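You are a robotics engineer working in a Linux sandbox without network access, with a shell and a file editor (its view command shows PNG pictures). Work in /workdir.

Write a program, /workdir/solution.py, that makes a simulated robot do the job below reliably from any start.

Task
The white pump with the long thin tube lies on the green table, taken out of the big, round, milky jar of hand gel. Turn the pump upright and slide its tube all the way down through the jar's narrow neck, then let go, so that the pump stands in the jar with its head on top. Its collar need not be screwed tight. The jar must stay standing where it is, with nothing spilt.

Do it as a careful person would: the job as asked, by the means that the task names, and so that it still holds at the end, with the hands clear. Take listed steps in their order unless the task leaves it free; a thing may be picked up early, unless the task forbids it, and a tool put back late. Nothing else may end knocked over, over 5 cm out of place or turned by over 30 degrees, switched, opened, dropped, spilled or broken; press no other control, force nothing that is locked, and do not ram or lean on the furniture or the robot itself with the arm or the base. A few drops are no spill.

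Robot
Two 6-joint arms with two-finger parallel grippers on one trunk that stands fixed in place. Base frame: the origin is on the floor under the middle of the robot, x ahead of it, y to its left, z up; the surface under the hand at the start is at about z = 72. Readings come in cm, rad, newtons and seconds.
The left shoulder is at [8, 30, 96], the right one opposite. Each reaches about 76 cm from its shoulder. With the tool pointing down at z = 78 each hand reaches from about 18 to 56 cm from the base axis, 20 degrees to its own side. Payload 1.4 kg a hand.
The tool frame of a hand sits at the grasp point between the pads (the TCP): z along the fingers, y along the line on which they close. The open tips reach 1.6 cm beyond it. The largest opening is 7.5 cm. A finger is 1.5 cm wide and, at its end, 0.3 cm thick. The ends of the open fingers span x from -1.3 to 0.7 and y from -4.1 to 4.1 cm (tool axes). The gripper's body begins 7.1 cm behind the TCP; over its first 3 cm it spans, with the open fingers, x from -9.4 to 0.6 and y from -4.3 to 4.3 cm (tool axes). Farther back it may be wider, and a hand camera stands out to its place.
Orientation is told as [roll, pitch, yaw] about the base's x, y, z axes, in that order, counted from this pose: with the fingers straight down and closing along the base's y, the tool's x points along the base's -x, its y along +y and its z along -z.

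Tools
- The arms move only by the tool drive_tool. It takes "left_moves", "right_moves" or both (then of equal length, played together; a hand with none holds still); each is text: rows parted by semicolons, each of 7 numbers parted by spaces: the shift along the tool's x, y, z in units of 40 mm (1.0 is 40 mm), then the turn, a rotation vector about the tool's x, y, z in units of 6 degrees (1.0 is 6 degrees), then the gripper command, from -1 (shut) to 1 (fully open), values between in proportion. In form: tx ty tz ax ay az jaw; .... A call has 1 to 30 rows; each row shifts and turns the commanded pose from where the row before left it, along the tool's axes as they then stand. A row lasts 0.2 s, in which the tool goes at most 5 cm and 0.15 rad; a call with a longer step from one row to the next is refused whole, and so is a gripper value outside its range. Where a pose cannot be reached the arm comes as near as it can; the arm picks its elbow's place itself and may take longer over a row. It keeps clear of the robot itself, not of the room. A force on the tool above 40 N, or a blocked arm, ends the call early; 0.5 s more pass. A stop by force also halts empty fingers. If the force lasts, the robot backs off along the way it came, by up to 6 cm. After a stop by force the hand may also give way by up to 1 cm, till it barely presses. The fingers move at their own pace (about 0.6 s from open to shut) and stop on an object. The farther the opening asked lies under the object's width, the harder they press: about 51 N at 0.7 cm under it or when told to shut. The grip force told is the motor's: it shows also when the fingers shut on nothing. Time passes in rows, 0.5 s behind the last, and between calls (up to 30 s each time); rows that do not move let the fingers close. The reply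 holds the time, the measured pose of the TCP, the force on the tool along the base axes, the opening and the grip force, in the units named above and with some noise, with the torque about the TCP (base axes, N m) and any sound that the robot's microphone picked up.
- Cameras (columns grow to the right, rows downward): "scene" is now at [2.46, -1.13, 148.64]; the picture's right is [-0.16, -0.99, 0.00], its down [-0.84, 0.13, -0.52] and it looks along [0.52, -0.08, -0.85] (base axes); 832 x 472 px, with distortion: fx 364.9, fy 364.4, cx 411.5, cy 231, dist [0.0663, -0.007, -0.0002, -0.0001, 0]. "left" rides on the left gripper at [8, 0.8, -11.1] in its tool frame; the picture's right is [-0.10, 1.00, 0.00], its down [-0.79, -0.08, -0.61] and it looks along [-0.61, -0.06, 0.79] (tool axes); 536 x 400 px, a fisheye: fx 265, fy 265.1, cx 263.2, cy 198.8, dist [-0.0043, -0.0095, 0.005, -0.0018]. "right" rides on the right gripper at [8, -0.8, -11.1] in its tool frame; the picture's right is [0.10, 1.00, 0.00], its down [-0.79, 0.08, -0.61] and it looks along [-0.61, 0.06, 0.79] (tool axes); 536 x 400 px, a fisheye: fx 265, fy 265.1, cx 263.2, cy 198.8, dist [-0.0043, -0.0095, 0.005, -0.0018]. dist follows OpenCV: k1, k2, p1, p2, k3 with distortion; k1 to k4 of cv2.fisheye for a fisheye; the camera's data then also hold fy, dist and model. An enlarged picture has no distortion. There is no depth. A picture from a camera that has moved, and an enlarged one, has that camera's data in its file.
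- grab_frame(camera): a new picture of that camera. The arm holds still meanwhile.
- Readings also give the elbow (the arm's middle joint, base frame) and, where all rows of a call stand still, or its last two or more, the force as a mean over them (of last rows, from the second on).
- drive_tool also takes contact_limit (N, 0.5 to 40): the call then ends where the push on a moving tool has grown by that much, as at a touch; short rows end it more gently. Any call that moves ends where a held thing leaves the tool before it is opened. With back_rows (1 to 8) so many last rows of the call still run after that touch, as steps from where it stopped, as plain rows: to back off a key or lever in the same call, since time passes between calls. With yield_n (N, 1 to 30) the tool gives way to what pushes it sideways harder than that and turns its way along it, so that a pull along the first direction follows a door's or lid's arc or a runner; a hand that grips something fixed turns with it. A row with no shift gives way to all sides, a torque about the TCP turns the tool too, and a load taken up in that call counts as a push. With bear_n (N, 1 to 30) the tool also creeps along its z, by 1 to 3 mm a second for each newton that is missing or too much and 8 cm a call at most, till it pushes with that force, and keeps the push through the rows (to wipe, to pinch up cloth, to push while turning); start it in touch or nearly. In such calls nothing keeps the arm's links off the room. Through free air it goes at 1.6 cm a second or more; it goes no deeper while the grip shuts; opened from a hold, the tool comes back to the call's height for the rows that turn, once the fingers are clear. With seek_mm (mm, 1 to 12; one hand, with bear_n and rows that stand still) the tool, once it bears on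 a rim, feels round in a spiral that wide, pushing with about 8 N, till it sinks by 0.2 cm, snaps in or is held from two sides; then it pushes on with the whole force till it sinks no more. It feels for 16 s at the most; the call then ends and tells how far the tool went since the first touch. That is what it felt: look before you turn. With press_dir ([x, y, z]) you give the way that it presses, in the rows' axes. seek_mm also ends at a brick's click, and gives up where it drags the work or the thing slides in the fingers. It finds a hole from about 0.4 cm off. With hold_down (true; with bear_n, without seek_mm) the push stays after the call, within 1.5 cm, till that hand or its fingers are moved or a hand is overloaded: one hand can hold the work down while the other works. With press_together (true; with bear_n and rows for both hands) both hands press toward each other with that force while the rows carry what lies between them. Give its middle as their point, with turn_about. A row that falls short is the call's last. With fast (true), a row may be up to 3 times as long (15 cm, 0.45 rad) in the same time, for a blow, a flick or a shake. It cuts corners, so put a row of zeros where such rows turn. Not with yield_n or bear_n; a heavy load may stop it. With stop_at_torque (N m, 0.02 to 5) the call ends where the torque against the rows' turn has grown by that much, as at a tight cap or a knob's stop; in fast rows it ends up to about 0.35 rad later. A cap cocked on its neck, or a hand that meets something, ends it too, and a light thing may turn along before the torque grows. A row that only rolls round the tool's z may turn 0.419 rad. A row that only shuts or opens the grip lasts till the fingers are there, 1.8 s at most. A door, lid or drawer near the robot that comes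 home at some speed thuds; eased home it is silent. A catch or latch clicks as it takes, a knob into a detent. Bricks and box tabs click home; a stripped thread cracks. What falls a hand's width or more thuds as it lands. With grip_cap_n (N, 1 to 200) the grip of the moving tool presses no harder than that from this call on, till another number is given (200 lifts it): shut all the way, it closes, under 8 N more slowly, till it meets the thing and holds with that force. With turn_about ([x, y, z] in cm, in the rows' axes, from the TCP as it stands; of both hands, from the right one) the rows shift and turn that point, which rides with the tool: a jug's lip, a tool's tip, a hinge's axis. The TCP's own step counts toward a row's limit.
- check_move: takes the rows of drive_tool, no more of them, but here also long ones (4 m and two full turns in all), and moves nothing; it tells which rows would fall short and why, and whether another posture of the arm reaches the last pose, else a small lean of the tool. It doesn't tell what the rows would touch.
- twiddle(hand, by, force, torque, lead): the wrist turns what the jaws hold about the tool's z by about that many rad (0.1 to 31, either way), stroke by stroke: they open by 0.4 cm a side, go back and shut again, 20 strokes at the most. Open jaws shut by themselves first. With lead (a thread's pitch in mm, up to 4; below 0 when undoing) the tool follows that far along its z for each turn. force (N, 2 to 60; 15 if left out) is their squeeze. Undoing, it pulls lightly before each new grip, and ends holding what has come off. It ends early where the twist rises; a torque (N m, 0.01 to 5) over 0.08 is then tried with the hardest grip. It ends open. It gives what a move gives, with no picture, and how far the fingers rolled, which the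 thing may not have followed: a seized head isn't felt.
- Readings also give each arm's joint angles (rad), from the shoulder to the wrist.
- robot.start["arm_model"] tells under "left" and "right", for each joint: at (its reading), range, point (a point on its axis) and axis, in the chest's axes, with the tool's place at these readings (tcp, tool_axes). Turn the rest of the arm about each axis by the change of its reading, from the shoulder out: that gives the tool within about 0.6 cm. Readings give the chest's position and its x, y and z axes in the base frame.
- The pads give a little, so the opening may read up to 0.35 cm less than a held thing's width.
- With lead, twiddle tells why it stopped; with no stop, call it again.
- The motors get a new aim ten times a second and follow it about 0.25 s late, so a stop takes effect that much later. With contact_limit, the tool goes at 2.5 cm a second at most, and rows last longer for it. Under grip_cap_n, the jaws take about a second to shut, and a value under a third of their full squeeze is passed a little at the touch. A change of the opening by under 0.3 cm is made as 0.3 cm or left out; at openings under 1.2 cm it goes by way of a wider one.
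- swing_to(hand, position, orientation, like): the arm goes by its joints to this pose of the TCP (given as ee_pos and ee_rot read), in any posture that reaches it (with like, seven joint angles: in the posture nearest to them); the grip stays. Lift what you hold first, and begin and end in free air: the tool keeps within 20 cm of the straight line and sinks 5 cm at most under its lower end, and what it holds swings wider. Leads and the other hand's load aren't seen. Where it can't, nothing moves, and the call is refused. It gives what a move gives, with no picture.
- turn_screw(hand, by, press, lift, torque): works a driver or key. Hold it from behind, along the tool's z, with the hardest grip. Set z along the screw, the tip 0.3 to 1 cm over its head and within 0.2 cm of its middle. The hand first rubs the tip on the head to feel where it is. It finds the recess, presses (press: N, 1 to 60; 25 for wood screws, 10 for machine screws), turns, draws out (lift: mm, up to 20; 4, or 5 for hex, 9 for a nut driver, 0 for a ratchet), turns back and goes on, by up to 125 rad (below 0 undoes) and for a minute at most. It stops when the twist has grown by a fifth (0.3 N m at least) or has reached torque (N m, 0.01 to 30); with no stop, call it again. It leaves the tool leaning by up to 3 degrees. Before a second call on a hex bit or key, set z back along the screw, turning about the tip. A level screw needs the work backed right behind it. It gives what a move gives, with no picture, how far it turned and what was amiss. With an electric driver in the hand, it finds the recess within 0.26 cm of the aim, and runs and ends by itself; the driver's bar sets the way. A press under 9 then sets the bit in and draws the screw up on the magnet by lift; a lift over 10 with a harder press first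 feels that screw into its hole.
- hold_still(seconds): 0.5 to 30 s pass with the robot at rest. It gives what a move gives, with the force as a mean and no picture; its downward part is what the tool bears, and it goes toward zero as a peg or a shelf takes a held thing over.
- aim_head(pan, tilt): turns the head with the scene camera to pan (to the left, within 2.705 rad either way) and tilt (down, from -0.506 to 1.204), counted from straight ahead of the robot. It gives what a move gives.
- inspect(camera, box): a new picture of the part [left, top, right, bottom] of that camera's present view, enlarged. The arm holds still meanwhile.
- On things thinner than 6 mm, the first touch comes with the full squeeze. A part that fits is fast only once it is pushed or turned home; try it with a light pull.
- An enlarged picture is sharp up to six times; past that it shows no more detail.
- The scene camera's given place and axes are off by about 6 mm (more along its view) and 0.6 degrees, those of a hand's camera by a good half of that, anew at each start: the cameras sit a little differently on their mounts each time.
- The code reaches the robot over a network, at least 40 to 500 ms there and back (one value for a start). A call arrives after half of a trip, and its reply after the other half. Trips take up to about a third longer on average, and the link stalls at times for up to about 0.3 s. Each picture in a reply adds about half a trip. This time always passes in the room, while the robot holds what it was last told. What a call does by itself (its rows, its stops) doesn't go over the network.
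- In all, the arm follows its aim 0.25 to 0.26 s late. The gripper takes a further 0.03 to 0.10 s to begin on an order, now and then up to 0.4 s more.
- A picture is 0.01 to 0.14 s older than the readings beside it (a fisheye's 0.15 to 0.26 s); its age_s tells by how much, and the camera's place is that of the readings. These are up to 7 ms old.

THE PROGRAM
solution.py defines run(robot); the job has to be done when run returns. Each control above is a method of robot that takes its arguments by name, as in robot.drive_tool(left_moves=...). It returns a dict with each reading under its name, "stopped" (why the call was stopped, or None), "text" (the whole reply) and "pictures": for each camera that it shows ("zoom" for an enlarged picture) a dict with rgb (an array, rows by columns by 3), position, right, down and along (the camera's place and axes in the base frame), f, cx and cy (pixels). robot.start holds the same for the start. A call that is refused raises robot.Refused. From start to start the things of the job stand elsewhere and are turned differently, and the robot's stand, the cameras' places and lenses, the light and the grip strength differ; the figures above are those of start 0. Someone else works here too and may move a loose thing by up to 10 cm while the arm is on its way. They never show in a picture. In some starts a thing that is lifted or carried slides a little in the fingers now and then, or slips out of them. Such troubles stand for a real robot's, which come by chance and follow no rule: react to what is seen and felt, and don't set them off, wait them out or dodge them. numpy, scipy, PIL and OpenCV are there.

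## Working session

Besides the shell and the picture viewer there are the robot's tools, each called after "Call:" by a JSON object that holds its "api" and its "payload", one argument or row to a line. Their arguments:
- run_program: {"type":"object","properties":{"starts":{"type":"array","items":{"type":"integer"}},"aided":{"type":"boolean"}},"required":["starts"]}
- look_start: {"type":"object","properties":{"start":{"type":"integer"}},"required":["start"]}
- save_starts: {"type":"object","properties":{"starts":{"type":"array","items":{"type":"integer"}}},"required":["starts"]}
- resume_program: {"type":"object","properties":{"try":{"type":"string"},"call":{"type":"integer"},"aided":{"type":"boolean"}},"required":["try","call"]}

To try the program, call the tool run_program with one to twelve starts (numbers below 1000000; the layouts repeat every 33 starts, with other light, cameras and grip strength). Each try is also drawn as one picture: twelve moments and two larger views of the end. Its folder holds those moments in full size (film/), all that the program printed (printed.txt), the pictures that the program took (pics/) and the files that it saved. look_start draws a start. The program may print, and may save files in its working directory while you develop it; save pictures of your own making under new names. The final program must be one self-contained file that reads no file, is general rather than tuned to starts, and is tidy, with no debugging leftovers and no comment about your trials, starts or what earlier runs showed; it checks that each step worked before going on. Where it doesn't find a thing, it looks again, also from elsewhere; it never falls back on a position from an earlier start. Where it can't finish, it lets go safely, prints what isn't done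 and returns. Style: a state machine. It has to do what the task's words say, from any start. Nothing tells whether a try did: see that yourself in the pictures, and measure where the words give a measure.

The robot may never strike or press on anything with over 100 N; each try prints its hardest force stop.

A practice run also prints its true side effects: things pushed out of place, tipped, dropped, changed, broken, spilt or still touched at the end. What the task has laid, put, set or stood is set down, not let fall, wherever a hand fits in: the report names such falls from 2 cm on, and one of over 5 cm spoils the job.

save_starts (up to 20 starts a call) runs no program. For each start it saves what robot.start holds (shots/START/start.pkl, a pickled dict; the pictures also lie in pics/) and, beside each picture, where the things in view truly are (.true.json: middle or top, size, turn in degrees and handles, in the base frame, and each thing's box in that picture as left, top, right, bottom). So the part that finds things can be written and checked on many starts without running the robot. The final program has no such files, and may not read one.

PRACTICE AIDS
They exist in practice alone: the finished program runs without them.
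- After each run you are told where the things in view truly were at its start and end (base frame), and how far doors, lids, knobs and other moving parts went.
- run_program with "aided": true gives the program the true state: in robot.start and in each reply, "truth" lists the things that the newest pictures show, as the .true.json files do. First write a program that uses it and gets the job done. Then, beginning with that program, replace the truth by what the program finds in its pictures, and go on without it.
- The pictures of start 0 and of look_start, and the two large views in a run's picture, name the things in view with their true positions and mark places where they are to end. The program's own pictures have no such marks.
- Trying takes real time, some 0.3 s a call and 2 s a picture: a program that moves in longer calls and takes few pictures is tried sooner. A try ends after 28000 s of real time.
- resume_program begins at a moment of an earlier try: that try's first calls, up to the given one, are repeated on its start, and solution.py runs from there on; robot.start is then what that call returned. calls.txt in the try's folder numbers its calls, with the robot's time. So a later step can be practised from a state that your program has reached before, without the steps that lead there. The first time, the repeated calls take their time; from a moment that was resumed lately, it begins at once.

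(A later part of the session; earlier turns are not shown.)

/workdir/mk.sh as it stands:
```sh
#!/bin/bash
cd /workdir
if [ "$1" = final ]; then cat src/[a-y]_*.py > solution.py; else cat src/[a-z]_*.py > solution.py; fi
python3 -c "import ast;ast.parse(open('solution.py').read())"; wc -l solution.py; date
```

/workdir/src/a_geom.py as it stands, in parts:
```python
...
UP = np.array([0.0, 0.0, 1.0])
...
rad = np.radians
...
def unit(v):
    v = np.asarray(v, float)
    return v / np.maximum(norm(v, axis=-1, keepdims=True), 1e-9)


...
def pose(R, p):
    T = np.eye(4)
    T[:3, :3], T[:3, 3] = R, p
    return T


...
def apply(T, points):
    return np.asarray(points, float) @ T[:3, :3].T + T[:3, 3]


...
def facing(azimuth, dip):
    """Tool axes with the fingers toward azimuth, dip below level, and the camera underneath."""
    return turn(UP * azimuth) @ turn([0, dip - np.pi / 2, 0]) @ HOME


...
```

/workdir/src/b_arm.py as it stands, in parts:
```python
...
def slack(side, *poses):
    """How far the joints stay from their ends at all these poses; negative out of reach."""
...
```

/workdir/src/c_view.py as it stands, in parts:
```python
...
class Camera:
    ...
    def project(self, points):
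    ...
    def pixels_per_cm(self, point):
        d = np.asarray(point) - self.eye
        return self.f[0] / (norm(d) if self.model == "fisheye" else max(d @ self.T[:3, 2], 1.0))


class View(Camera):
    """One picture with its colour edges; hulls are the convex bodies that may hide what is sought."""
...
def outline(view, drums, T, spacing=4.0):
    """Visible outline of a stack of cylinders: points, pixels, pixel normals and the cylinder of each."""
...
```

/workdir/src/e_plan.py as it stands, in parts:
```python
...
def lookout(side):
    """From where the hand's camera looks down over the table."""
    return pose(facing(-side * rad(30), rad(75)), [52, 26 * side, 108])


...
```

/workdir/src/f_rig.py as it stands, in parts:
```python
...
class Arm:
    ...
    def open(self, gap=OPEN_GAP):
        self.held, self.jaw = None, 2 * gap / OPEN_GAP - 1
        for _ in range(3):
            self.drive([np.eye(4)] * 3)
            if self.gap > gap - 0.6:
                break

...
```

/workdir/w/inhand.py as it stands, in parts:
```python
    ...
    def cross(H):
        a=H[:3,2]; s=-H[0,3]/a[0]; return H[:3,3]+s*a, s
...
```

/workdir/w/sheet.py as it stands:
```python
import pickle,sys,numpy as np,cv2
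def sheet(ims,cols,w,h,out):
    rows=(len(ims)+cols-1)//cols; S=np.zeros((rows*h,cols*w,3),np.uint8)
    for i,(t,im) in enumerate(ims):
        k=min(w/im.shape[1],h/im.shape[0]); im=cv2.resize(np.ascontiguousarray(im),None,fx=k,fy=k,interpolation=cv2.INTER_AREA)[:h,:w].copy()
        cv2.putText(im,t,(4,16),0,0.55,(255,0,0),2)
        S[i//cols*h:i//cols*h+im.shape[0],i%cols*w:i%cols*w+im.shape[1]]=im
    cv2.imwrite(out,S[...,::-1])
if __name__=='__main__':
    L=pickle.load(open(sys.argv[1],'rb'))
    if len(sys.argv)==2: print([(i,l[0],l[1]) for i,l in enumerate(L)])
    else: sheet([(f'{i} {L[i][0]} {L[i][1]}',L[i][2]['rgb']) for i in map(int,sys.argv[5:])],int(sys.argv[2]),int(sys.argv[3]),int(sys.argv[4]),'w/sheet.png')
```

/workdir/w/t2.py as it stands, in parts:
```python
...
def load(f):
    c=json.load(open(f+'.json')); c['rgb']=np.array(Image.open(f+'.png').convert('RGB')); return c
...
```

```bash
cd /workdir && cat > w/t11.py <<'EOF'
exec(open('/workdir/w/dev.py').read())
for x,y,z,dip in itertools.product((44,50),(26,),(102,106),(60,70,80)):
    T=pose(facing(-rad(30),rad(dip)),[x,y,z]); print(x,y,z,dip,'%.2f'%slack(1,T),apply(T,[8,0,-11.1]),T[:3,:3]@[-.61,0,.79])
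EOF
python3 w/t11.py
```

```text
44 26 102 60 0.56 [ 33.19  32.24 107.61] [ 0.8  -0.46 -0.38]
44 26 102 70 0.33 [ 34.2   31.66 109.69] [ 0.73 -0.42 -0.53]
44 26 102 80 0.08 [ 35.51  30.9  111.54] [ 0.64 -0.37 -0.67]
44 26 106 60 0.39 [ 33.19  32.24 111.61] [ 0.8  -0.46 -0.38]
44 26 106 70 0.14 [ 34.2   31.66 113.69] [ 0.73 -0.42 -0.53]
44 26 106 80 -0.14 [ 35.51  30.9  115.54] [ 0.64 -0.37 -0.67]
50 26 102 60 0.49 [ 39.19  32.24 107.61] [ 0.8  -0.46 -0.38]
50 26 102 70 0.19 [ 40.2   31.66 109.69] [ 0.73 -0.42 -0.53]
50 26 102 80 -1.00 [ 41.51  30.9  111.54] [ 0.64 -0.37 -0.67]
50 26 106 60 0.30 [ 39.19  32.24 111.61] [ 0.8  -0.46 -0.38]
50 26 106 70 -0.12 [ 40.2   31.66 113.69] [ 0.73 -0.42 -0.53]
50 26 106 80 -1.00 [ 41.51  30.9  115.54] [ 0.64 -0.37 -0.67]
```

```bash
cd /workdir && sed -i 's/return pose(facing(-side \* rad(30), rad(75)), \[52, 26 \* side, 108\])/return pose(facing(-side * rad(40), rad(60)), [54, 30 * side, 105])/' src/e_plan.py && python3 -c "
exec(open('/workdir/w/dev.py').read()); print(slack(1,lookout(1)),slack(-1,lookout(-1)))" && ./mk.sh
```

```text
0.024105741794496316 0.024105741794496316
1538 solution.py
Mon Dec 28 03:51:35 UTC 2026
```

Call:
{"api": "run_program", "payload": {
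  "starts": [1,6,21,28],
  "aided": true
}}

```text
start 1: the program ran to its end; ended at 125 s after 91 calls; force stops 0; side effects: none; picture: runs/015_start1/film.png
truly, at the start (base frame, cm): pump collar middle [63.7, 7.9, 75.9], turned 78.0 degrees; hand gel pump jar middle [74.0, -11.6, 81.8], turned 99.0 degrees; measuring jug middle [43.8, -36.8, 79.2], turned -105.0 degrees; spray bottle trigger middle [34.4, -17.4, 94.5], turned to -0.0 degrees (shut 0.0, open 20.0); spray bottle middle [31.8, -14.8, 85.5], turned 135.0 degrees; sixth empty oval bottle press disc middle [46.0, -55.9, 88.2], turned to 0.0 degrees (shut 0.0, open 22.0); white cap middle [46.0, -55.9, 86.8], turned 65.0 degrees; funnel middle [24.0, -46.7, 76.4], turned 165.0 degrees; empty oval bottle middle [46.0, -55.9, 79.7], turned 65.0 degrees; fourth empty oval bottle press disc middle [52.0, -61.9, 88.2], turned to 0.0 degrees (shut 0.0, open 22.0); white cap middle [52.0, -61.9, 86.8], turned 51.0 degrees; empty oval bottle middle [38.9, -62.9, 79.7], turned 58.0 degrees; empty oval bottle middle [52.0, -61.9, 79.7], turned 51.0 degrees; kitchen scale middle [70.0, -47.4, 72.9], turned 45.0 degrees; hand gel spout middle [72.6, 18.5, 72.8], turned to -0.0 degrees (shut -180.0, open 180.0); empty oval bottle middle [44.9, -68.9, 79.7], turned 44.0 degrees
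truly, at the end (base frame, cm): pump collar middle [74.4, -12.0, 82.9], turned 129.0 degrees; hand gel pump jar middle [74.4, -12.0, 81.8], turned 103.0 degrees; sixth empty oval bottle press disc middle [46.0, -55.9, 88.2], turned to 0.0 degrees (shut 0.0, open 22.0); white cap middle [46.0, -55.9, 86.8], turned 65.0 degrees; fifth empty oval bottle press disc middle [38.9, -62.9, 88.2], turned to -0.0 degrees (shut 0.0, open 22.0); white cap middle [38.9, -62.9, 86.8], turned 58.0 degrees; fourth empty oval bottle press disc middle [52.0, -61.9, 88.2], turned to 0.0 degrees (shut 0.0, open 22.0); white cap middle [52.0, -61.9, 86.8], turned 51.0 degrees; measuring jug middle [43.8, -36.8, 79.2], turned -105.0 degrees; third empty oval bottle press disc middle [44.9, -68.9, 88.2], turned to 0.0 degrees (shut 0.0, open 22.0); empty oval bottle middle [46.0, -55.9, 79.7], turned 65.0 degrees; white cap middle [44.9, -68.9, 86.8], turned 44.0 degrees
truly, parts that move: spray bottle trigger turns from 0 (shut) to 20 (open) degrees: -0 at the start, -0 to -0 on the way, -0 at the end; sixth empty oval bottle press disc turns from 0 (shut) to 22 (open) degrees: 0 at the start, 0 to 0 on the way, 0 at the end; fourth empty oval bottle press disc turns from 0 (shut) to 22 (open) degrees: 0 at the start, 0 to 0 on the way, 0 at the end; hand gel spout turns from -180 (shut) to 180 (open) degrees: -0 at the start, -0 to -0 on the way, -0 at the end; second empty oval bottle press disc turns from 0 (shut) to 22 (open) degrees: -0 at the start, -0 to -0 on the way, -0 at the end; fifth empty oval bottle press disc turns from 0 (shut) to 22 (open) degrees: -0 at the start, -0 to -0 on the way, -0 at the end; third empty oval bottle press disc turns from 0 (shut) to 22 (open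) degrees: 0 at the start, 0 to 0 on the way, 0 at the end; hand gel pump slides from 0 (shut) to 25 (open) mm: -0 at the start, -0 to -0 on the way, -0 at the end
Done: the pump stands in the jar.
survey pick offer take hover aim lower seat release check

start 6: the program ran to its end; ended at 197 s after 162 calls; force stops 0; side effects: none; picture: runs/015_start6/film.png
truly, at the start (base frame, cm): pump collar middle [60.4, 11.7, 75.9], turned 78.0 degrees; hand gel pump jar middle [43.5, -1.6, 81.8], turned 138.0 degrees; measuring jug middle [40.3, -33.2, 79.2], turned -105.0 degrees; sixth empty oval bottle press disc middle [42.4, -52.3, 88.2], turned to 0.0 degrees (shut 0.0, open 22.0); white cap middle [42.4, -52.3, 86.8], turned 65.0 degrees; spray bottle middle [28.3, -11.3, 85.5], turned 135.0 degrees; empty oval bottle middle [42.4, -52.3, 79.7], turned 65.0 degrees; funnel middle [20.5, -43.1, 76.4], turned 165.0 degrees; fourth empty oval bottle press disc middle [48.4, -58.3, 88.2], turned to 0.0 degrees (shut 0.0, open 22.0); white cap middle [48.4, -58.3, 86.8], turned 51.0 degrees; empty oval bottle middle [48.4, -58.3, 79.7], turned 51.0 degrees; empty oval bottle middle [35.4, -59.4, 79.7], turned 58.0 degrees; kitchen scale middle [66.5, -43.8, 72.9], turned 45.0 degrees; hand gel spout middle [69.4, 22.4, 72.8], turned to -0.0 degrees (shut -180.0, open 180.0); empty oval bottle middle [41.4, -65.4, 79.7], turned 44.0 degrees; hand gel pump middle [71.7, 18.4, 73.7], slid to -0.0 (shut 0.0, open 2.5)
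truly, at the end (base frame, cm): pump collar middle [43.2, -1.7, 82.9], turned 159.0 degrees; hand gel pump jar middle [43.2, -1.7, 81.8], turned 138.0 degrees; sixth empty oval bottle press disc middle [42.4, -52.3, 88.2], turned to 0.0 degrees (shut 0.0, open 22.0); white cap middle [42.4, -52.3, 86.8], turned 65.0 degrees; fifth empty oval bottle press disc middle [35.4, -59.4, 88.2], turned to -0.0 degrees (shut 0.0, open 22.0); fourth empty oval bottle press disc middle [48.4, -58.3, 88.2], turned to 0.0 degrees (shut 0.0, open 22.0); spray bottle trigger middle [30.9, -13.9, 94.5], turned to -0.0 degrees (shut 0.0, open 20.0); white cap middle [35.4, -59.4, 86.8], turned 58.0 degrees; white cap middle [48.4, -58.3, 86.8], turned 51.0 degrees; third empty oval bottle press disc middle [41.4, -65.4, 88.2], turned to 0.0 degrees (shut 0.0, open 22.0); white cap middle [41.4, -65.4, 86.8], turned 44.0 degrees; measuring jug middle [40.3, -33.2, 79.2], turned -105.0 degrees; empty oval bottle middle [42.4, -52.3, 79.7], turned 65.0 degrees; second empty oval bottle press disc middle [54.4, -64.3, 88.2], turned to -0.0 degrees (shut 0.0, open 22.0); white cap middle [54.4, -64.3, 86.8], turned 37.0 degrees; empty oval bottle middle [35.4, -59.4, 79.7], turned 58.0 degrees
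truly, parts that move: sixth empty oval bottle press disc turns from 0 (shut) to 22 (open) degrees: 0 at the start, 0 to 0 on the way, 0 at the end; fourth empty oval bottle press disc turns from 0 (shut) to 22 (open) degrees: 0 at the start, 0 to 0 on the way, 0 at the end; hand gel spout turns from -180 (shut) to 180 (open) degrees: -0 at the start, -0 to -0 on the way, 0 at the end; hand gel pump slides from 0 (shut) to 25 (open) mm: -0 at the start, -0 to -0 on the way, -0 at the end; second empty oval bottle press disc turns from 0 (shut) to 22 (open) degrees: -0 at the start, -0 to -0 on the way, -0 at the end; fifth empty oval bottle press disc turns from 0 (shut) to 22 (open) degrees: -0 at the start, -0 to -0 on the way, -0 at the end; third empty oval bottle press disc turns from 0 (shut) to 22 (open) degrees: 0 at the start, 0 to 0 on the way, 0 at the end; spray bottle trigger turns from 0 (shut) to 20 (open) degrees: -0 at the start, -0 to -0 on the way, -0 at the end
Done: the pump stands in the jar.
survey pick offer take hover aim lower seat seat seat seat release check

start 21: the program ran to its end; ended at 226 s after 184 calls; force stops 0; side effects: none; picture: runs/015_start21/film.png
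truly, at the start (base frame, cm): pump collar middle [60.3, 11.6, 75.9], turned 78.0 degrees; hand gel pump jar middle [46.2, -11.4, 81.8], turned 38.0 degrees; measuring jug middle [40.3, -33.2, 79.2], turned -105.0 degrees; sixth empty oval bottle press disc middle [42.4, -52.3, 88.2], turned to 0.0 degrees (shut 0.0, open 22.0); white cap middle [42.4, -52.3, 86.8], turned 65.0 degrees; spray bottle middle [28.3, -11.3, 85.5], turned 135.0 degrees; empty oval bottle middle [42.4, -52.3, 79.7], turned 65.0 degrees; funnel middle [20.5, -43.1, 76.4], turned 165.0 degrees; fourth empty oval bottle press disc middle [48.4, -58.3, 88.2], turned to 0.0 degrees (shut 0.0, open 22.0); white cap middle [48.4, -58.3, 86.8], turned 51.0 degrees; white cap middle [35.4, -59.4, 86.8], turned 58.0 degrees; empty oval bottle middle [48.4, -58.3, 79.7], turned 51.0 degrees; empty oval bottle middle [35.4, -59.4, 79.7], turned 58.0 degrees; kitchen scale middle [66.5, -43.8, 72.9], turned 45.0 degrees; hand gel spout middle [69.3, 22.2, 72.8], turned to -0.0 degrees (shut -180.0, open 180.0); white cap middle [41.4, -65.4, 86.8], turned 44.0 degrees
truly, at the end (base frame, cm): pump collar middle [45.7, -11.6, 82.9], turned 131.0 degrees; hand gel pump jar middle [45.7, -11.6, 81.8], turned 39.0 degrees; sixth empty oval bottle press disc middle [42.4, -52.3, 88.2], turned to 0.0 degrees (shut 0.0, open 22.0); white cap middle [42.4, -52.3, 86.8], turned 65.0 degrees; fifth empty oval bottle press disc middle [35.4, -59.4, 88.2], turned to -0.0 degrees (shut 0.0, open 22.0); fourth empty oval bottle press disc middle [48.4, -58.3, 88.2], turned to 0.0 degrees (shut 0.0, open 22.0); spray bottle trigger middle [30.9, -13.9, 94.5], turned to -0.0 degrees (shut 0.0, open 20.0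); hand gel pump middle [45.7, -11.6, 96.2], slid to -0.0 (shut 0.0, open 2.5); white cap middle [35.4, -59.4, 86.8], turned 58.0 degrees; white cap middle [48.4, -58.3, 86.8], turned 51.0 degrees; third empty oval bottle press disc middle [41.4, -65.4, 88.2], turned to 0.0 degrees (shut 0.0, open 22.0); hand gel spout middle [49.2, -8.5, 96.4], turned to -0.0 degrees (shut -180.0, open 180.0); white cap middle [41.4, -65.4, 86.8], turned 44.0 degrees; measuring jug middle [40.3, -33.2, 79.2], turned -105.0 degrees; empty oval bottle middle [42.4, -52.3, 79.7], turned 65.0 degrees; second empty oval bottle press disc middle [54.4, -64.3, 88.2], turned to -0.0 degrees (shut 0.0, open 22.0)
truly, parts that move: sixth empty oval bottle press disc turns from 0 (shut) to 22 (open) degrees: 0 at the start, 0 to 0 on the way, 0 at the end; fourth empty oval bottle press disc turns from 0 (shut) to 22 (open) degrees: 0 at the start, 0 to 0 on the way, 0 at the end; hand gel spout turns from -180 (shut) to 180 (open) degrees: -0 at the start, -0 to -0 on the way, -0 at the end; second empty oval bottle press disc turns from 0 (shut) to 22 (open) degrees: -0 at the start, -0 to -0 on the way, -0 at the end; fifth empty oval bottle press disc turns from 0 (shut) to 22 (open) degrees: -0 at the start, -0 to -0 on the way, -0 at the end; third empty oval bottle press disc turns from 0 (shut) to 22 (open) degrees: 0 at the start, 0 to 0 on the way, 0 at the end; spray bottle trigger turns from 0 (shut) to 20 (open) degrees: -0 at the start, -0 to -0 on the way, -0 at the end; hand gel pump slides from 0 (shut) to 25 (open) mm: -0 at the start, -0 to -0 on the way, -0 at the end
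Done: the pump stands in the jar.
survey pick offer take take offer take take offer take take offer take hover aim lower seat release check

start 28: the program ran to its end; ended at 195 s after 135 calls; force stops 1, the hardest at 40 N; side effects: none; picture: runs/015_start28/film.png
truly, at the start (base frame, cm): pump collar middle [48.7, 6.0, 75.9], turned 120.0 degrees; hand gel pump jar middle [64.1, -0.5, 81.8], turned -166.0 degrees; spray bottle trigger middle [46.7, -33.0, 94.5], turned to -0.0 degrees (shut 0.0, open 20.0); spray bottle middle [43.0, -33.0, 85.5], turned 180.0 degrees; hand gel spout middle [48.2, 19.9, 72.8], turned to -0.0 degrees (shut -180.0, open 180.0); measuring jug middle [67.0, -40.0, 79.2], turned -60.0 degrees; hand gel pump middle [52.6, 18.5, 73.7], slid to -0.0 (shut 0.0, open 2.5); blue ink pad middle [59.3, 15.0, 72.6], turned 178.0 degrees; funnel middle [60.0, -61.0, 76.4], turned -150.0 degrees; sponge middle [75.0, 29.0, 73.6]; white cap middle [82.0, -52.0, 86.8], turned 110.0 degrees; rubber stamp middle [72.0, 13.0, 75.9], turned 90.0 degrees; empty oval bottle middle [82.0, -52.0, 79.7], turned 110.0 degrees
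truly, at the end (base frame, cm): pump collar middle [63.8, -0.6, 82.9], turned 118.0 degrees; hand gel pump jar middle [63.8, -0.6, 81.8], turned -165.0 degrees; spray bottle trigger middle [46.7, -33.0, 94.5], turned to -0.0 degrees (shut 0.0, open 20.0); spray bottle middle [43.0, -33.0, 85.5], turned 180.0 degrees
truly, parts that move: spray bottle trigger turns from 0 (shut) to 20 (open) degrees: -0 at the start, -0 to -0 on the way, -0 at the end; hand gel spout turns from -180 (shut) to 180 (open) degrees: -0 at the start, -0 to 0.1 on the way, 0 at the end; hand gel pump slides from 0 (shut) to 25 (open) mm: -0 at the start, -0 to -0 on the way, -0 at the end
Trouble in the step 'seat': stopped in row 1 (right hand): the force on the tool passed its limit at 40 N (the readings are from after the stop); the commanded pose is now the measured one
Done: the pump stands in the jar.
survey pick offer take hover aim lower seat recover survey hover aim lower seat release check
```

```bash
cd /workdir && grep -v "view_by_jar" runs/015_start6/dbg.txt | cut -c1-220 | sed -n 1,200p | awk '/STATE seat/{n++} n<3 || !/^     \./'
```

```text
STATE survey t 0.0 call 0 gaps 7.49 7.49
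  0 c7 see_jar J m=0.74 d=[-0.17  0.03  0.18] 0.2deg 0.3s
  1 c8 see_lying_pump P m=0.55 d=[-0.76 -0.05 -0.03] 3.4deg 0.7s
  2 c8 see_lying_pump P m=0.54 d=[-0.87 -0.12  0.  ] 4.3deg 0.4s
  3 c9 see_lying_pump P m=0.79 d=[0.95 0.8  0.05] 2.3deg 0.6s
  4 c9 see_lying_pump P m=0.60 d=[1.01 0.95 0.38] 5.0deg 0.3s
  jar [43.39 -1.36] true [43.5 -1.6 72. ] pump (array([68.58, 16.76, 74.4 ]), array([ 0.85,  0.51, -0.15])) dip 40 az 73
STATE pick t 10.3 call 9 gaps 7.49 7.49
  5 c12 see_from_hand P m=0.70 d=[-0.69 -0.29  0.21] 3.0deg err [-0.4   0.11  0.29] 3.3 0.8s
  6 c15 see_from_hand P m=0.72 d=[ 0.24 -0.01 -0.28] 0.2deg err [-0.17  0.1   0.02] 3.2 0.3s
STATE offer t 31.7 call 19 gaps 0.38 7.49
STATE take t 43.7 call 23 gaps 0.38 7.49
  7 c24 see_swung P m=0.66 d=[-0.59 -0.51  0.54] 7.0deg err [-0.41  0.11  1.08] 1.9 0.9s
  8 c27 see_from_hand P m=0.66 d=[-0.16  0.06  0.09] 1.2deg err [-0.57  0.23  1.19] 2.7 0.3s
  9 c30 see_from_hand P m=0.67 d=[-0.02 -0.1  -0.18] 1.1deg err [-0.59  0.14  1.  ] 1.7 0.3s
  10 c37 see_swung P m=0.64 d=[-0.29 -0.24 -0.04] 0.9deg err [-0.75 -0.13  0.94] 0.9 0.9s
  held [-0.45  0.06 -0.89] [-0.77 -0.01 -0.63] planned [-0.73  0.   -0.61] [-0.77  0.   -0.64]
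STATE hover t 59.6 call 37 gaps 4.51 4.58
STATE aim t 69.4 call 42 gaps 7.49 4.58
  14 c44 see_over_jar P m=0.70 d=[ 0.5   0.57 -0.62] 1.7deg per [0.69 0.67] head 0.38 rel [ 0.47  0.47 40.72] [0.03 0.01] ERR [ 0.33 -0.03  0.22] [ 0.02 -0.01] 1.2s
STATE lower t 69.4 call 44 gaps 7.49 4.58
  17 c47 see_over_jar P m=0.77 d=[-0.08 -0.04  0.11] 0.2deg per [0.73 0.75] head 0.43 rel [-0.02  0.11 35.78] [-0. -0.] ERR [0.22 0.01 0.28] [ 0.01 -0.  ] 0.5s
  20 c50 see_over_jar P m=0.76 d=[-0.04 -0.11 -0.05] 0.4deg per [0.71 0.73] head 0.48 rel [ 0.03 -0.05 29.3 ] [-0.   -0.01] ERR [ 0.17 -0.05  0.3 ] [ 0.01 -0.01] 0.6s
  23 c54 see_over_jar P m=0.70 d=[ 0.08 -0.13  0.14] 0.4deg per [0.49 0.7 ] head 0.54 rel [-0.04 -0.19 23.49] [ 0. -0.] ERR [ 0.2  -0.05  0.39] [ 0.02 -0.01] 0.6s
STATE seat t 81.7 call 54 gaps 7.49 4.58
     . 55 [43.45, -0.58, 94.32] [-6.0, -3.6, -2.3] 4.58
  26 c57 see_over_jar P m=0.67 d=[ 0.03 -0.08 -0.01] 0.6deg per [0.34 0.69] head 0.52 rel [ 0.39  0.74 22.8 ] [0.06 0.21] ERR [ 0.11 -0.04  0.25] [ 0.01 -0.01] 0.6s
     . 58 [43.39, -0.46, 94.24] [-3.6, -1.3, -0.4] 4.58
     . 59 [43.34, -0.38, 93.85] [-1.2, -2.9, 1.1] 4.58
     . 60 [43.47, -0.36, 93.36] [0.4, -0.7, 0.9] 4.58
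     . 61 [43.53, -0.39, 92.68] [2.3, 1.6, 1.9] 4.58
     . 62 [43.45, -0.29, 92.66] [3.3, 1.2, 2.2] 4.58
     . 63 [43.5, -0.47, 92.72] [6.0, 4.5, 2.5] 4.58
     . 64 [43.47, -0.58, 92.74] [4.3, 4.3, 1.4] 4.58
     . 65 [43.25, -1.12, 92.82] [6.2, 5.1, 2.2] 4.58
     . 66 [43.24, -1.2, 92.8] [-1.9, 1.1, -1.0] 4.58
     . 67 [43.23, -1.39, 92.83] [6.2, 4.9, 0.4] 4.58
     . 68 [43.18, -1.51, 92.68] [7.3, 5.2, 0.3] 4.58
     . 69 [43.08, -1.5, 92.64] [8.2, 4.9, -2.5] 4.58
     . 70 [43.12, -1.6, 92.59] [7.7, 6.5, -0.7] 4.58
     . 71 [43.03, -1.46, 92.41] [1.9, 2.0, -0.3] 4.58
     . 72 [43.0, -1.41, 92.39] [3.0, 1.0, 0.5] 4.58
     . 73 [42.95, -1.32, 92.36] [1.7, -0.1, 1.6] 4.58
     . 74 [42.94, -1.42, 92.96] [-0.8, 0.8, -2.4] 4.58
  29 c76 see_over_jar P m=0.64 d=[-0.03  0.06 -0.03] 0.9deg per [0.36 0.66] head 0.54 rel [-0.17 -0.14 21.41] [0.03 0.01] ERR [ 0.09 -0.18  0.21] [ 0.01 -0.01] 0.6s
     . 77 [42.53, -1.96, 93.89] [0.4, 0.3, -5.3] 4.58
  32 c79 see_over_jar P m=0.66 d=[ 0.17  0.01 -0.04] 0.6deg per [0.45 0.65] head 0.55 rel [-0.39 -0.66 22.29] [0.06 0.04] ERR [ 0.13 -0.11  0.32] [ 0.01 -0.02] 0.6s
STATE seat t 105.8 call 79 gaps 7.49 4.58
     . 80 [42.14, -0.4, 95.12] [-0.6, -1.2, -0.5] 4.58
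     . 81 [43.08, -0.55, 94.4] [1.6, -0.3, 0.6] 4.58
  35 c83 see_over_jar P m=0.66 d=[-0.03 -0.01  0.02] 0.2deg per [0.34 0.68] head 0.53 rel [ 0.13  0.81 22.82] [0.07 0.22] ERR [ 0.18 -0.19  0.2 ] [ 0.01 -0.01] 0.6s
     . 84 [43.24, -0.41, 94.35] [-2.3, -1.3, -0.1] 4.58
     . 85 [43.43, -0.23, 94.01] [0.7, 0.1, 0.8] 4.58
     . 86 [43.2, -0.44, 93.11] [0.8, 0.8, 1.7] 4.58
     . 87 [43.2, -0.46, 93.0] [0.4, -0.5, 1.9] 4.58
     . 88 [43.25, -0.39, 92.81] [1.8, 1.0, 2.2] 4.58
     . 89 [43.33, -0.45, 92.73] [2.9, 1.9, 3.0] 4.58
     . 90 [43.33, -0.56, 92.75] [5.7, 4.8, 1.7] 4.58
     . 91 [43.16, -1.4, 92.54] [0.8, 2.1, -0.7] 4.58
     . 92 [43.14, -1.38, 92.5] [6.8, 4.0, 0.4] 4.58
     . 93 [43.1, -1.45, 92.5] [8.9, 6.6, 1.2] 4.58
     . 94 [43.07, -1.51, 92.46] [6.8, 5.7, 0.1] 4.58
     . 95 [43.05, -1.6, 92.43] [5.8, 4.9, 1.3] 4.58
     . 96 [43.02, -1.63, 92.41] [7.3, 3.9, -0.3] 4.58
     . 97 [42.97, -1.58, 92.36] [1.6, 1.4, 1.1] 4.58
     . 98 [42.86, -1.4, 92.33] [-0.8, -0.7, 1.5] 4.58
     . 99 [42.86, -1.38, 92.31] [-4.6, -2.5, 2.1] 4.58
     . 100 [42.87, -1.42, 92.76] [-0.2, 0.1, -2.1] 4.58
  38 c102 see_over_jar P m=0.61 d=[0.06 0.03 0.06] 0.5deg per [0.32 0.64] head 0.51 rel [-0.04 -0.12 21.25] [0.02 0.  ] ERR [ 0.16 -0.06  0.25] [ 0.02 -0.01] 0.7s
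     . 103 [42.5, -1.91, 93.64] [0.0, -0.5, -4.7] 4.58
  41 c105 see_over_jar P m=0.65 d=[0.01 0.03 0.02] 0.5deg per [0.4  0.66] head 0.48 rel [-0.38 -0.57 22.13] [0.06 0.04] ERR [ 0.04 -0.05  0.35] [ 0.01 -0.01] 0.8s
STATE seat t 131.0 call 105 gaps 7.49 4.58
  44 c109 see_over_jar P m=0.68 d=[-0.05 -0.03  0.02] 0.0deg per [0.33 0.7 ] head 0.56 rel [ 0.17  0.9  23.01] [0.07 0.22] ERR [ 0.09 -0.06  0.25] [ 0.01 -0.  ] 0.7s
  47 c128 see_over_jar P m=0.61 d=[0.1  0.08 0.06] 0.2deg per [0.34 0.63] head 0.51 rel [-0.06 -0.09 21.34] [0.02 0.01] ERR [ 0.07 -0.03  0.34] [ 0.01 -0.01] 0.6s
  50 c131 see_over_jar P m=0.69 d=[ 0.01 -0.01 -0.05] 0.2deg per [0.38 0.68] head 0.54 rel [-0.36 -0.53 22.16] [0.06 0.04] ERR [ 0.12 -0.01  0.28] [ 0.02 -0.01] 0.7s
STATE seat t 156.6 call 131 gaps 7.49 4.58
  53 c135 see_over_jar P m=0.67 d=[-0.12 -0.    0.1 ] 0.2deg per [0.38 0.68] head 0.56 rel [-0.01  0.84 22.79] [0.07 0.22] ERR [0.08 0.02 0.36] [ 0.01 -0.01] 0.7s
  56 c154 see_over_jar P m=0.64 d=[ 0.16  0.03 -0.1 ] 0.2deg per [0.31 0.66] head 0.58 rel [-0.04 -0.11 21.14] [0.01 0.01] ERR [-0.01 -0.01  0.34] [ 0.   -0.02] 0.7s
STATE release t 178.9 call 154 gaps 7.49 4.58
STATE check t 188.9 call 158 gaps 7.49 7.49
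  59 c160 check P m=0.73 d=[ 0.05 -0.03  0.41] 0.7deg per [0.71 0.71] head 0.59 rel [ 0.05 -0.03 20.61] [ 0.01 -0.01] ERR [ 0.05 -0.03  0.41] [ 0.01 -0.01] 2.8s
```

```bash
cd /workdir && grep -v "view_by_jar" runs/015_start21/dbg.txt | grep -v '^     \.' | cut -c1-200; echo; grep -v "view_by_jar" runs/015_start28/dbg.txt | cut -c1-200 | awk '/STATE seat/{n++} n==1'
```

```text
STATE survey t 0.0 call 0 gaps 7.49 7.49
  0 c7 see_jar J m=0.61 d=[-0.22  0.1   0.19] 0.3deg 0.3s
  1 c8 see_lying_pump P m=0.75 d=[0.69 0.6  0.13] 2.5deg 0.8s
  2 c8 see_lying_pump P m=0.57 d=[1.09 0.83 0.11] 4.5deg 0.3s
  jar [ 46.54 -10.87] true [ 46.2 -11.4  72. ] pump (array([69.08, 16.76, 74.48]), array([ 0.85,  0.51, -0.15])) dip 40 az 61
STATE pick t 9.7 call 8 gaps 7.49 7.49
  3 c11 see_from_hand P m=0.71 d=[-0.38 -0.83  2.76] 6.0deg err [ 0.48 -0.28  2.92] 6.9 0.7s
  4 c13 see_from_hand P m=0.68 d=[-0.28 -0.21 -0.04] 0.2deg err [ 0.2  -0.49  2.88] 7.1 0.3s
STATE offer t 27.2 call 17 gaps 0.46 7.49
STATE take t 38.4 call 21 gaps 0.46 7.49
  5 c22 see_swung P m=0.62 d=[ 5.18 -0.89 -2.3 ] 6.9deg err [ 1.18 -0.16  0.44] 3.0 0.9s
   ! 23 right 41.7 None ["right hand out of reach, approached as far as the arm can: row 8 (row 8: the arm can't take that pose from this posture; short by 1.0 cm and 0.017 rad)"] [47.06, 2.01, 113.65
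   ! 24 right 42.6 None ["right hand out of reach, approached as far as the arm can: row 2 (row 2: the arm can't take that pose from this posture; short by 0.9 cm and 0.017 rad)"] [47.64, 2.05, 112.23
   ! 25 right 43.4 None ["right hand out of reach, approached as far as the arm can: row 1 (row 1: the arm can't take that pose from this posture; short by 0.7 cm and 0.0 rad)"] [47.73, 2.13, 112.16] 
  6 c26 see_from_hand P m=0.65 d=[-0.31 -0.11 -0.27] 1.0deg err [ 0.87 -0.24  0.16] 3.7 0.4s
   ! 27 right 45.1 None ["right hand out of reach, approached as far as the arm can: row 3 (row 3: the arm can't take that pose from this posture; short by 1.0 cm and 0.0 rad)"] [48.99, 3.25, 110.51] 
   ! 28 right 46.1 None ["right hand out of reach, approached as far as the arm can: row 2 (row 2: the arm can't take that pose from this posture; short by 1.1 cm and 0.0 rad)"] [49.4, 3.69, 109.61] g
   ! 29 right 46.9 None ["right hand out of reach, approached as far as the arm can: row 1 (row 1: the arm can't take that pose from this posture; short by 0.6 cm and 0.0 rad)"] [49.75, 4.02, 108.62] 
  7 c30 see_from_hand P m=0.65 d=[-0.34  0.28 -0.5 ] 1.6deg err [ 0.53  0.04 -0.34] 4.0 0.4s
   ! 31 right 48.3 None ["right hand out of reach, approached as far as the arm can: row 1 (row 1: the arm can't take that pose from this posture; short by 0.7 cm and 0.017 rad)"] [49.65, 4.2, 108.14]
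   ! 32 right 49.1 None ["right hand out of reach, approached as far as the arm can: row 1 (row 1: the arm can't take that pose from this posture; short by 1.3 cm and 0.017 rad)"] [49.71, 4.25, 108.8]
   ! 33 right 49.9 None ["right hand out of reach, approached as far as the arm can: row 1 (row 1: the arm can't take that pose from this posture; short by 0.6 cm and 0.017 rad)"] [49.77, 4.4, 107.69]
STATE take t 52.6 call 34 gaps 0.46 7.49
  8 c35 see_swung P m=0.59 d=[ 4.87 -0.88 -2.32] 7.0deg err [ 0.83 -0.16  0.44] 2.6 1.0s
   ! 36 right 56.1 None ["right hand out of reach, approached as far as the arm can: row 9 (row 9: the arm can't take that pose from this posture; short by 0.8 cm and 0.017 rad)"] [47.29, 2.04, 113.02
   ! 37 right 57.0 None ["right hand out of reach, approached as far as the arm can: row 2 (row 2: the arm can't take that pose from this posture; short by 1.0 cm and 0.017 rad)"] [48.12, 2.34, 112.07
   ! 38 right 57.8 None ["right hand out of reach, approached as far as the arm can: row 1 (row 1: the arm can't take that pose from this posture; short by 0.5 cm and 0.017 rad)"] [48.21, 2.39, 111.1]
  9 c39 see_from_hand P m=0.65 d=[-0.11 -0.15 -0.71] 0.7deg err [ 0.76 -0.31 -0.25] 3.6 0.4s
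   ! 41 right 60.7 None ["right hand out of reach, approached as far as the arm can: row 1 (row 1: the arm can't take that pose from this posture; short by 0.4 cm and 0.017 rad)"] [50.41, 4.85, 108.27
  10 c43 see_from_hand P m=0.64 d=[-0.27  0.22  0.41] 0.9deg err [ 0.49 -0.09  0.15] 4.2 0.5s
   ! 44 right 63.0 None ["right hand out of reach, approached as far as the arm can: row 1 (row 1: the arm can't take that pose from this posture; short by 0.7 cm and 0.017 rad)"] [50.36, 5.11, 107.91
   ! 45 right 63.8 None ["right hand out of reach, approached as far as the arm can: row 1 (row 1: the arm can't take that pose from this posture; short by 0.6 cm and 0.017 rad)"] [50.31, 5.15, 107.58
   ! 46 right 64.8 None ["right hand out of reach, approached as far as the arm can: row 1 (row 1: the arm can't take that pose from this posture; short by 0.9 cm and 0.017 rad)"] [50.22, 5.11, 107.41
STATE offer t 67.5 call 47 gaps 0.46 7.49
STATE take t 79.1 call 53 gaps 0.46 7.49
  11 c54 see_swung P m=0.59 d=[ 5.05 -1.23 -2.64] 6.8deg err [ 1.2  -0.38  0.24] 4.3 1.0s
   ! 55 right 82.0 None ["right hand out of reach, approached as far as the arm can: row 6 (row 6: the arm can't take that pose from this posture; short by 0.5 cm and 0.0 rad)"] [50.53, -4.02, 113.21]
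   ! 56 right 83.0 None ["right hand out of reach, approached as far as the arm can: row 2 (row 2: the arm can't take that pose from this posture; short by 0.9 cm and 0.017 rad)"] [51.04, -4.0, 113.2]
   ! 57 right 83.8 None ["right hand out of reach, approached as far as the arm can: row 1 (row 1: the arm can't take that pose from this posture; short by 0.8 cm and 0.017 rad)"] [51.25, -3.93, 112.8
  12 c58 see_from_hand P m=0.66 d=[-0.4  -0.01 -0.24] 0.8deg err [ 0.79 -0.4  -0.01] 4.3 0.3s
   ! 59 right 85.4 None ["right hand out of reach, approached as far as the arm can: row 3 (row 3: the arm can't take that pose from this posture; short by 1.2 cm and 0.0 rad)"] [52.59, -3.08, 111.0] 
   ! 60 right 86.4 None ["right hand out of reach, approached as far as the arm can: row 1 (row 1: the arm can't take that pose from this posture; short by 0.8 cm and 0.0 rad)"] [52.87, -2.91, 109.83]
   ! 61 right 87.4 None ["right hand out of reach, approached as far as the arm can: row 2 (row 2: the arm can't take that pose from this posture; short by 1.0 cm and 0.0 rad)"] [53.09, -2.74, 110.22]
  13 c62 see_from_hand P m=0.61 d=[-0.13  0.23 -0.02] 0.5deg err [ 0.63 -0.17 -0.03] 4.1 0.5s
   ! 63 right 88.8 None ["right hand out of reach, approached as far as the arm can: row 1 (row 1: the arm can't take that pose from this posture; short by 0.7 cm and 0.0 rad)"] [53.36, -2.51, 109.77]
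   ! 64 right 89.5 None ["right hand out of reach, approached as far as the arm can: row 1 (row 1: the arm can't take that pose from this posture; short by 0.7 cm and 0.0 rad)"] [53.58, -2.37, 109.36]
   ! 65 right 90.5 None ["right hand out of reach, approached as far as the arm can: row 1 (row 1: the arm can't take that pose from this posture; short by 1.2 cm and 0.0 rad)"] [53.9, -2.04, 109.24] 
STATE take t 92.9 call 66 gaps 0.46 7.49
  14 c67 see_swung P m=0.59 d=[ 4.89 -0.92 -2.61] 6.8deg err [ 1.04 -0.08  0.3 ] 4.2 0.9s
   ! 68 right 96.0 None ["right hand out of reach, approached as far as the arm can: row 7 (row 7: the arm can't take that pose from this posture; short by 1.0 cm and 0.017 rad)"] [50.54, -3.89, 113.6
   ! 69 right 96.8 None ["right hand out of reach, approached as far as the arm can: row 1 (row 1: the arm can't take that pose from this posture; short by 0.7 cm and 0.017 rad)"] [50.68, -3.81, 112.6
   ! 70 right 97.6 None ["right hand out of reach, approached as far as the arm can: row 1 (row 1: the arm can't take that pose from this posture; short by 0.9 cm and 0.0 rad)"] [50.87, -3.78, 112.54]
  15 c71 see_from_hand P m=0.68 d=[-0.24 -0.26 -0.12] 0.9deg err [ 0.8  -0.28  0.18] 4.0 0.3s
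   ! 72 right 99.1 None ["right hand out of reach, approached as far as the arm can: row 2 (row 2: the arm can't take that pose from this posture; short by 1.1 cm and 0.0 rad)"] [51.47, -3.35, 112.34]
   ! 73 right 100.1 None ["right hand out of reach, approached as far as the arm can: row 2 (row 2: the arm can't take that pose from this posture; short by 1.1 cm and 0.0 rad)"] [51.87, -3.18, 111.91
   ! 74 right 101.1 None ["right hand out of reach, approached as far as the arm can: row 2 (row 2: the arm can't take that pose from this posture; short by 1.0 cm and 0.0 rad)"] [52.84, -2.62, 110.49
  16 c75 see_from_hand P m=0.62 d=[-0.07  0.01  0.04] 0.3deg err [ 0.73 -0.27  0.22] 4.0 0.3s
   ! 76 right 102.4 None ["right hand out of reach, approached as far as the arm can: row 1 (row 1: the arm can't take that pose from this posture; short by 0.7 cm and 0.0 rad)"] [53.27, -2.41, 110.09
   ! 77 right 103.2 None ["right hand out of reach, approached as far as the arm can: row 1 (row 1: the arm can't take that pose from this posture; short by 0.7 cm and 0.0 rad)"] [53.5, -2.31, 109.91]
   ! 78 right 104.0 None ["right hand out of reach, approached as far as the arm can: row 1 (row 1: the arm can't take that pose from this posture; short by 0.8 cm and 0.0 rad)"] [53.59, -2.2, 109.2] 
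STATE offer t 106.4 call 79 gaps 0.46 7.49
STATE take t 117.3 call 85 gaps 0.46 7.49
  17 c86 see_swung P m=0.58 d=[ 4.58 -1.41 -2.9 ] 7.7deg err [ 0.81 -0.46  0.17] 3.4 0.9s
   ! 87 right 120.0 None ["right hand out of reach, approached as far as the arm can: row 5 (row 5: the arm can't take that pose from this posture; short by 1.2 cm and 0.017 rad)"] [53.12, -9.67, 114.
   ! 88 right 120.8 None ["right hand out of reach, approached as far as the arm can: row 1 (row 1: the arm can't take that pose from this posture; short by 0.9 cm and 0.017 rad)"] [53.4, -9.6, 114.62
   ! 89 right 121.6 None ["right hand out of reach, approached as far as the arm can: row 1 (row 1: the arm can't take that pose from this posture; short by 0.7 cm and 0.017 rad)"] [53.55, -9.69, 114.
  18 c90 see_from_hand P m=0.65 d=[-0.27 -0.06 -0.28] 0.5deg err [ 0.54 -0.52 -0.11] 3.5 0.3s
   ! 91 right 123.2 None ["right hand out of reach, approached as far as the arm can: row 2 (row 2: the arm can't take that pose from this posture; short by 1.2 cm and 0.0 rad)"] [54.34, -9.43, 111.66
   ! 92 right 124.0 None ["right hand out of reach, approached as far as the arm can: row 1 (row 1: the arm can't take that pose from this posture; short by 0.6 cm and 0.0 rad)"] [54.47, -9.42, 112.97
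   ! 93 right 124.8 None ["right hand out of reach, approached as far as the arm can: row 1 (row 1: the arm can't take that pose from this posture; short by 0.6 cm and 0.0 rad)"] [54.66, -9.33, 112.55
  19 c94 see_from_hand P m=0.68 d=[ 0.04  0.25 -0.06] 0.4deg err [ 0.59 -0.27 -0.16] 3.2 0.3s
   ! 95 right 126.3 None ["right hand out of reach, approached as far as the arm can: row 2 (row 2: the arm can't take that pose from this posture; short by 1.3 cm and 0.017 rad)"] [55.64, -8.99, 110.
   ! 96 right 127.1 None ["right hand out of reach, approached as far as the arm can: row 1 (row 1: the arm can't take that pose from this posture; short by 0.8 cm and 0.0 rad)"] [56.15, -8.77, 110.87
   ! 97 right 127.9 None ["right hand out of reach, approached as far as the arm can: row 1 (row 1: the arm can't take that pose from this posture; short by 0.7 cm and 0.0 rad)"] [56.37, -8.62, 110.32
STATE take t 130.1 call 98 gaps 0.46 7.49
  20 c99 see_swung P m=0.62 d=[ 4.44 -1.2  -3.04] 8.0deg err [ 0.7  -0.22  0.06] 3.7 1.0s
   ! 100 right 132.6 None ["right hand out of reach, approached as far as the arm can: row 4 (row 4: the arm can't take that pose from this posture; short by 1.0 cm and 0.017 rad)"] [52.53, -9.48, 115
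   ! 101 right 133.5 None ["right hand out of reach, approached as far as the arm can: row 1 (row 1: the arm can't take that pose from this posture; short by 0.7 cm and 0.017 rad)"] [52.91, -9.46, 114
   ! 102 right 134.4 None ["right hand out of reach, approached as far as the arm can: row 1 (row 1: the arm can't take that pose from this posture; short by 0.9 cm and 0.017 rad)"] [52.98, -9.48, 114
  21 c103 see_from_hand P m=0.64 d=[ 0.13 -0.18 -0.03] 0.7deg err [ 0.83 -0.37  0.03] 3.1 0.3s
   ! 104 right 136.0 None ["right hand out of reach, approached as far as the arm can: row 2 (row 2: the arm can't take that pose from this posture; short by 1.2 cm and 0.017 rad)"] [53.79, -9.37, 113
   ! 105 right 137.0 None ["right hand out of reach, approached as far as the arm can: row 2 (row 2: the arm can't take that pose from this posture; short by 1.0 cm and 0.017 rad)"] [54.61, -9.11, 112
   ! 106 right 138.0 None ["right hand out of reach, approached as far as the arm can: row 2 (row 2: the arm can't take that pose from this posture; short by 1.1 cm and 0.017 rad)"] [55.41, -8.89, 111
  22 c107 see_from_hand P m=0.63 d=[-0.21  0.1   0.03] 0.7deg err [ 0.62 -0.27  0.06] 3.4 0.3s
   ! 108 right 139.4 None ["right hand out of reach, approached as far as the arm can: row 1 (row 1: the arm can't take that pose from this posture; short by 0.8 cm and 0.0 rad)"] [55.57, -8.85, 112.1
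   ! 109 right 140.2 None ["right hand out of reach, approached as far as the arm can: row 1 (row 1: the arm can't take that pose from this posture; short by 0.7 cm and 0.0 rad)"] [56.08, -8.66, 110.1
   ! 110 right 141.0 None ["right hand out of reach, approached as far as the arm can: row 1 (row 1: the arm can't take that pose from this posture; short by 1.0 cm and 0.0 rad)"] [56.21, -8.67, 110.1
STATE offer t 143.0 call 111 gaps 0.46 7.49
STATE take t 154.0 call 117 gaps 0.46 7.49
  23 c118 see_swung P m=0.62 d=[ 3.86 -0.87 -2.93] 6.4deg err [ 0.92 -0.12  0.13] 3.7 0.9s
  24 c121 see_from_hand P m=0.64 d=[-0.14  0.31 -0.25] 0.3deg err [ 0.78  0.2  -0.12] 3.6 0.4s
  25 c124 see_from_hand P m=0.67 d=[0.13 0.18 0.09] 0.6deg err [ 0.91  0.38 -0.03] 3.3 0.4s
  26 c131 see_swung P m=0.70 d=[ 0.03 -0.29 -0.03] 0.6deg err [0.84 0.18 0.04] 2.9 1.0s
  held [-0.69 -0.11 -0.96] [-0.77 -0.   -0.64] planned [-0.73  0.   -0.61] [-0.77  0.   -0.64]
STATE hover t 168.2 call 131 gaps 4.46 4.52
STATE aim t 175.5 call 136 gaps 7.49 4.52
  30 c138 see_over_jar P m=0.63 d=[-0.34  0.51  0.48] 4.1deg per [0.61 0.6 ] head 0.07 rel [-0.21  0.48 41.78] [ 0.07 -0.03] ERR [0.21 0.12 0.6 ] [0.02 0.01] 1.2s
  33 c142 see_over_jar P m=0.71 d=[ 0.02 -0.06  0.08] 0.4deg per [0.73 0.64] head 0.15 rel [-0.02 -0.08 40.28] [-0.01 -0.  ] ERR [0.19 0.08 0.68] [0.01 0.01] 0.5s
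STATE lower t 179.2 call 142 gaps 7.49 4.52
  36 c146 see_over_jar P m=0.70 d=[ 0.02 -0.21 -0.11] 0.3deg per [0.78 0.63] head 0.45 rel [ 0.02 -0.14 35.31] [-0.    0.01] ERR [0.09 0.06 0.61] [0.   0.01] 0.5s
  39 c150 see_over_jar P m=0.64 d=[ 0.01 -0.05  0.09] 0.4deg per [0.63 0.61] head 0.42 rel [ 0.05 -0.09 29.55] [-0.01  0.01] ERR [0.09 0.08 0.65] [0.01 0.02] 0.8s
  42 c153 see_over_jar P m=0.60 d=[ 0.04 -0.07  0.02] 0.2deg per [0.48 0.59] head 0.45 rel [-0.08 -0.05 23.78] [0. 0.] ERR [0.09 0.02 0.68] [0.01 0.01] 0.6s
STATE seat t 190.5 call 153 gaps 7.49 4.52
  45 c157 see_over_jar P m=0.58 d=[-0.06  0.05 -0.33] 0.8deg per [0.46 0.58] head 0.46 rel [ 0.85  0.39 22.38] [0.22 0.04] ERR [0.22 0.08 0.3 ] [ 0.01 -0.  ] 0.5s
  48 c176 see_over_jar P m=0.45 d=[ 0.52  0.16 -0.09] 1.9deg per [0.27 0.46] head 0.41 rel [ 0.05  0.06 20.76] [ 0.04 -0.03] ERR [0.14 0.06 0.17] [ 0.01 -0.03] 0.7s
STATE release t 209.6 call 176 gaps 7.49 4.49
STATE check t 218.1 call 180 gaps 7.49 7.49
  51 c182 check P m=0.72 d=[ 0.08 -0.03  0.45] 0.1deg per [0.75 0.65] head 0.60 rel [ 0.08 -0.03 20.65] [-0.  0.] ERR [ 0.08 -0.03  0.45] [-0.  0.] 2.7s

STATE seat t 87.4 call 58 gaps 7.51 4.52
     . 59 [63.95, -0.07, 93.71] [-4.7, -1.3, -1.6] 4.52
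     . 60 [64.18, 0.08, 94.14] [-4.1, -2.5, -2.1] 4.52
  30 c62 see_over_jar P m=0.54 d=[ 0.05 -0.18  0.05] 0.5deg per [0.32 0.58] head 0.48 rel [ 0.79  0.43 21.98] [0.16 0.16] ERR [0.05 0.02 0.52] [ 0.01 -0.  ] 0.5s
     . 63 [64.07, 0.34, 94.56] [8.2, 3.3, -2.3] 4.52
     . 64 [64.06, 0.37, 94.48] [-4.2, -2.6, -1.5] 4.52
     . 65 [64.26, 0.4, 94.9] [7.9, 1.9, 0.1] 4.52
     . 66 [64.04, 0.39, 94.57] [-4.6, -2.7, 0.8] 4.52
     . 67 [64.16, 0.24, 93.49] [0.1, -0.9, -0.9] 4.56
     . 68 [64.14, 0.24, 93.47] [2.9, 1.3, 0.5] 4.52
     . 69 [63.77, -0.11, 93.56] [6.8, 3.6, -0.6] 4.52
     . 70 [63.55, -0.35, 93.59] [8.2, 4.0, -2.0] 4.52
     . 71 [63.5, -0.35, 93.63] [7.6, 4.0, -3.1] 4.52
     . 72 [63.29, -0.61, 93.6] [7.2, 4.1, -0.8] 4.52
     . 73 [63.03, -0.73, 93.54] [4.9, 1.6, 0.7] 4.52
     . 74 [63.12, -0.61, 93.29] [4.1, 2.3, 2.3] 4.52
     . 75 [63.1, -0.61, 93.23] [5.6, 3.3, 2.4] 4.52
   ! 76 right 107.8 stopped in row 1 (right hand): the force on the tool passed its limit at 40 N (the readings are from after the stop); the commanded pose is now the measured one ['stopped in row 1 
STATE recover t 107.8 call 76 gaps 7.51 4.56
   ! 80 left 115.3 None ['left hand out of reach, approached as far as the arm can: row 4 (row 4: joint 4 at its end (1 is at the shoulder); short by 0.8 cm and 0.0 rad)'] [49.3, 23.0, 109.79] gap 7.5
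STATE survey t 115.3 call 80 gaps 7.51 4.56
  31 c87 see_jar J m=0.64 d=[ 0.05 -0.16 -0.12] 0.6deg 0.3s
  jar [64.   -0.84] true [63.8 -0.5 72. ] pump None dip 10 az 44
STATE hover t 126.1 call 87 gaps 7.51 4.56
STATE aim t 139.6 call 92 gaps 7.51 4.56
  35 c94 see_over_jar P m=0.60 d=[ 0.19  0.14 -0.75] 1.1deg per [0.57 0.58] head 0.35 rel [ 0.08  0.18 40.7 ] [0.01 0.02] ERR [-0.09 -0.09 -0.3 ] [ 0.   -0.01] 1.3s
STATE lower t 139.6 call 94 gaps 7.51 4.56
  38 c97 see_over_jar P m=0.55 d=[0.01 0.09 0.25] 0.4deg per [0.48 0.57] head 0.34 rel [ 0.12  0.16 35.95] [ 0.01 -0.01] ERR [-0.08 -0.07 -0.05] [ 0.01 -0.  ] 0.5s
  41 c101 see_over_jar P m=0.63 d=[0.  0.1 0.2] 0.2deg per [0.56 0.64] head 0.51 rel [ 0.02  0.15 29.36] [ 0. -0.] ERR [-0.08 -0.02  0.16] [ 0.   -0.01] 0.5s
  44 c104 see_over_jar P m=0.57 d=[ 0.01 -0.03  0.14] 1.1deg per [0.58 0.53] head 0.56 rel [ 0.02 -0.02 23.76] [-0.01  0.01] ERR [-0.08 -0.02  0.36] [-0.01  0.01] 0.8s
```

```bash
cd /workdir && cat > w/crop.py <<'EOF'
# usage: crop.py run idx... -> w/out.png: neck close-ups with found overlay
exec(open('/workdir/w/dev.py').read())
run=sys.argv[1]; L=pickle.load(open(f'/workdir/runs/{run}/log.pkl','rb'))
ims=[]
for a in sys.argv[2:]:
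    e=L[int(a)]
    for d in e['views']:
        v=View(d,d['hulls']); c=e['jar'][:3,3]+19.6*UP; uv=v.project(c); h=6*v.pixels_per_cm(c); k=250/h
        M=np.array([[k,0,250-k*uv[0]],[0,k,250-k*uv[1]]])
        im=cv2.warpAffine(v.rgb.astype(np.uint8),M,(500,500),flags=cv2.INTER_CUBIC)
        if '-n' not in run:
            for u,w in outline(v,e['drums'],e['T'])[1]@M[:,:2].T+M[:,2]: cv2.circle(im,(int(u),int(w)),1,(255,0,0),-1)
            side=np.cross(UP,unit((c-v.eye)*[1,1,0]))
            for z in (16,17,18,19,19.6):
                for r in (-4,-3,3,4):
                    u,w=M@np.r_[v.project(e['jar'][:3,3]+z*UP+r*side),1]; cv2.circle(im,(int(u),int(w)),1,(0,0,255),-1)
        ims.append((f"{a} {e['who']} {e['m']:.2f}",im))
sheet(ims,min(len(ims),3),500,500,'/workdir/w/out.png')
EOF
python3 w/crop.py 015_start6 23 29 59
```

```text
(no output)
```

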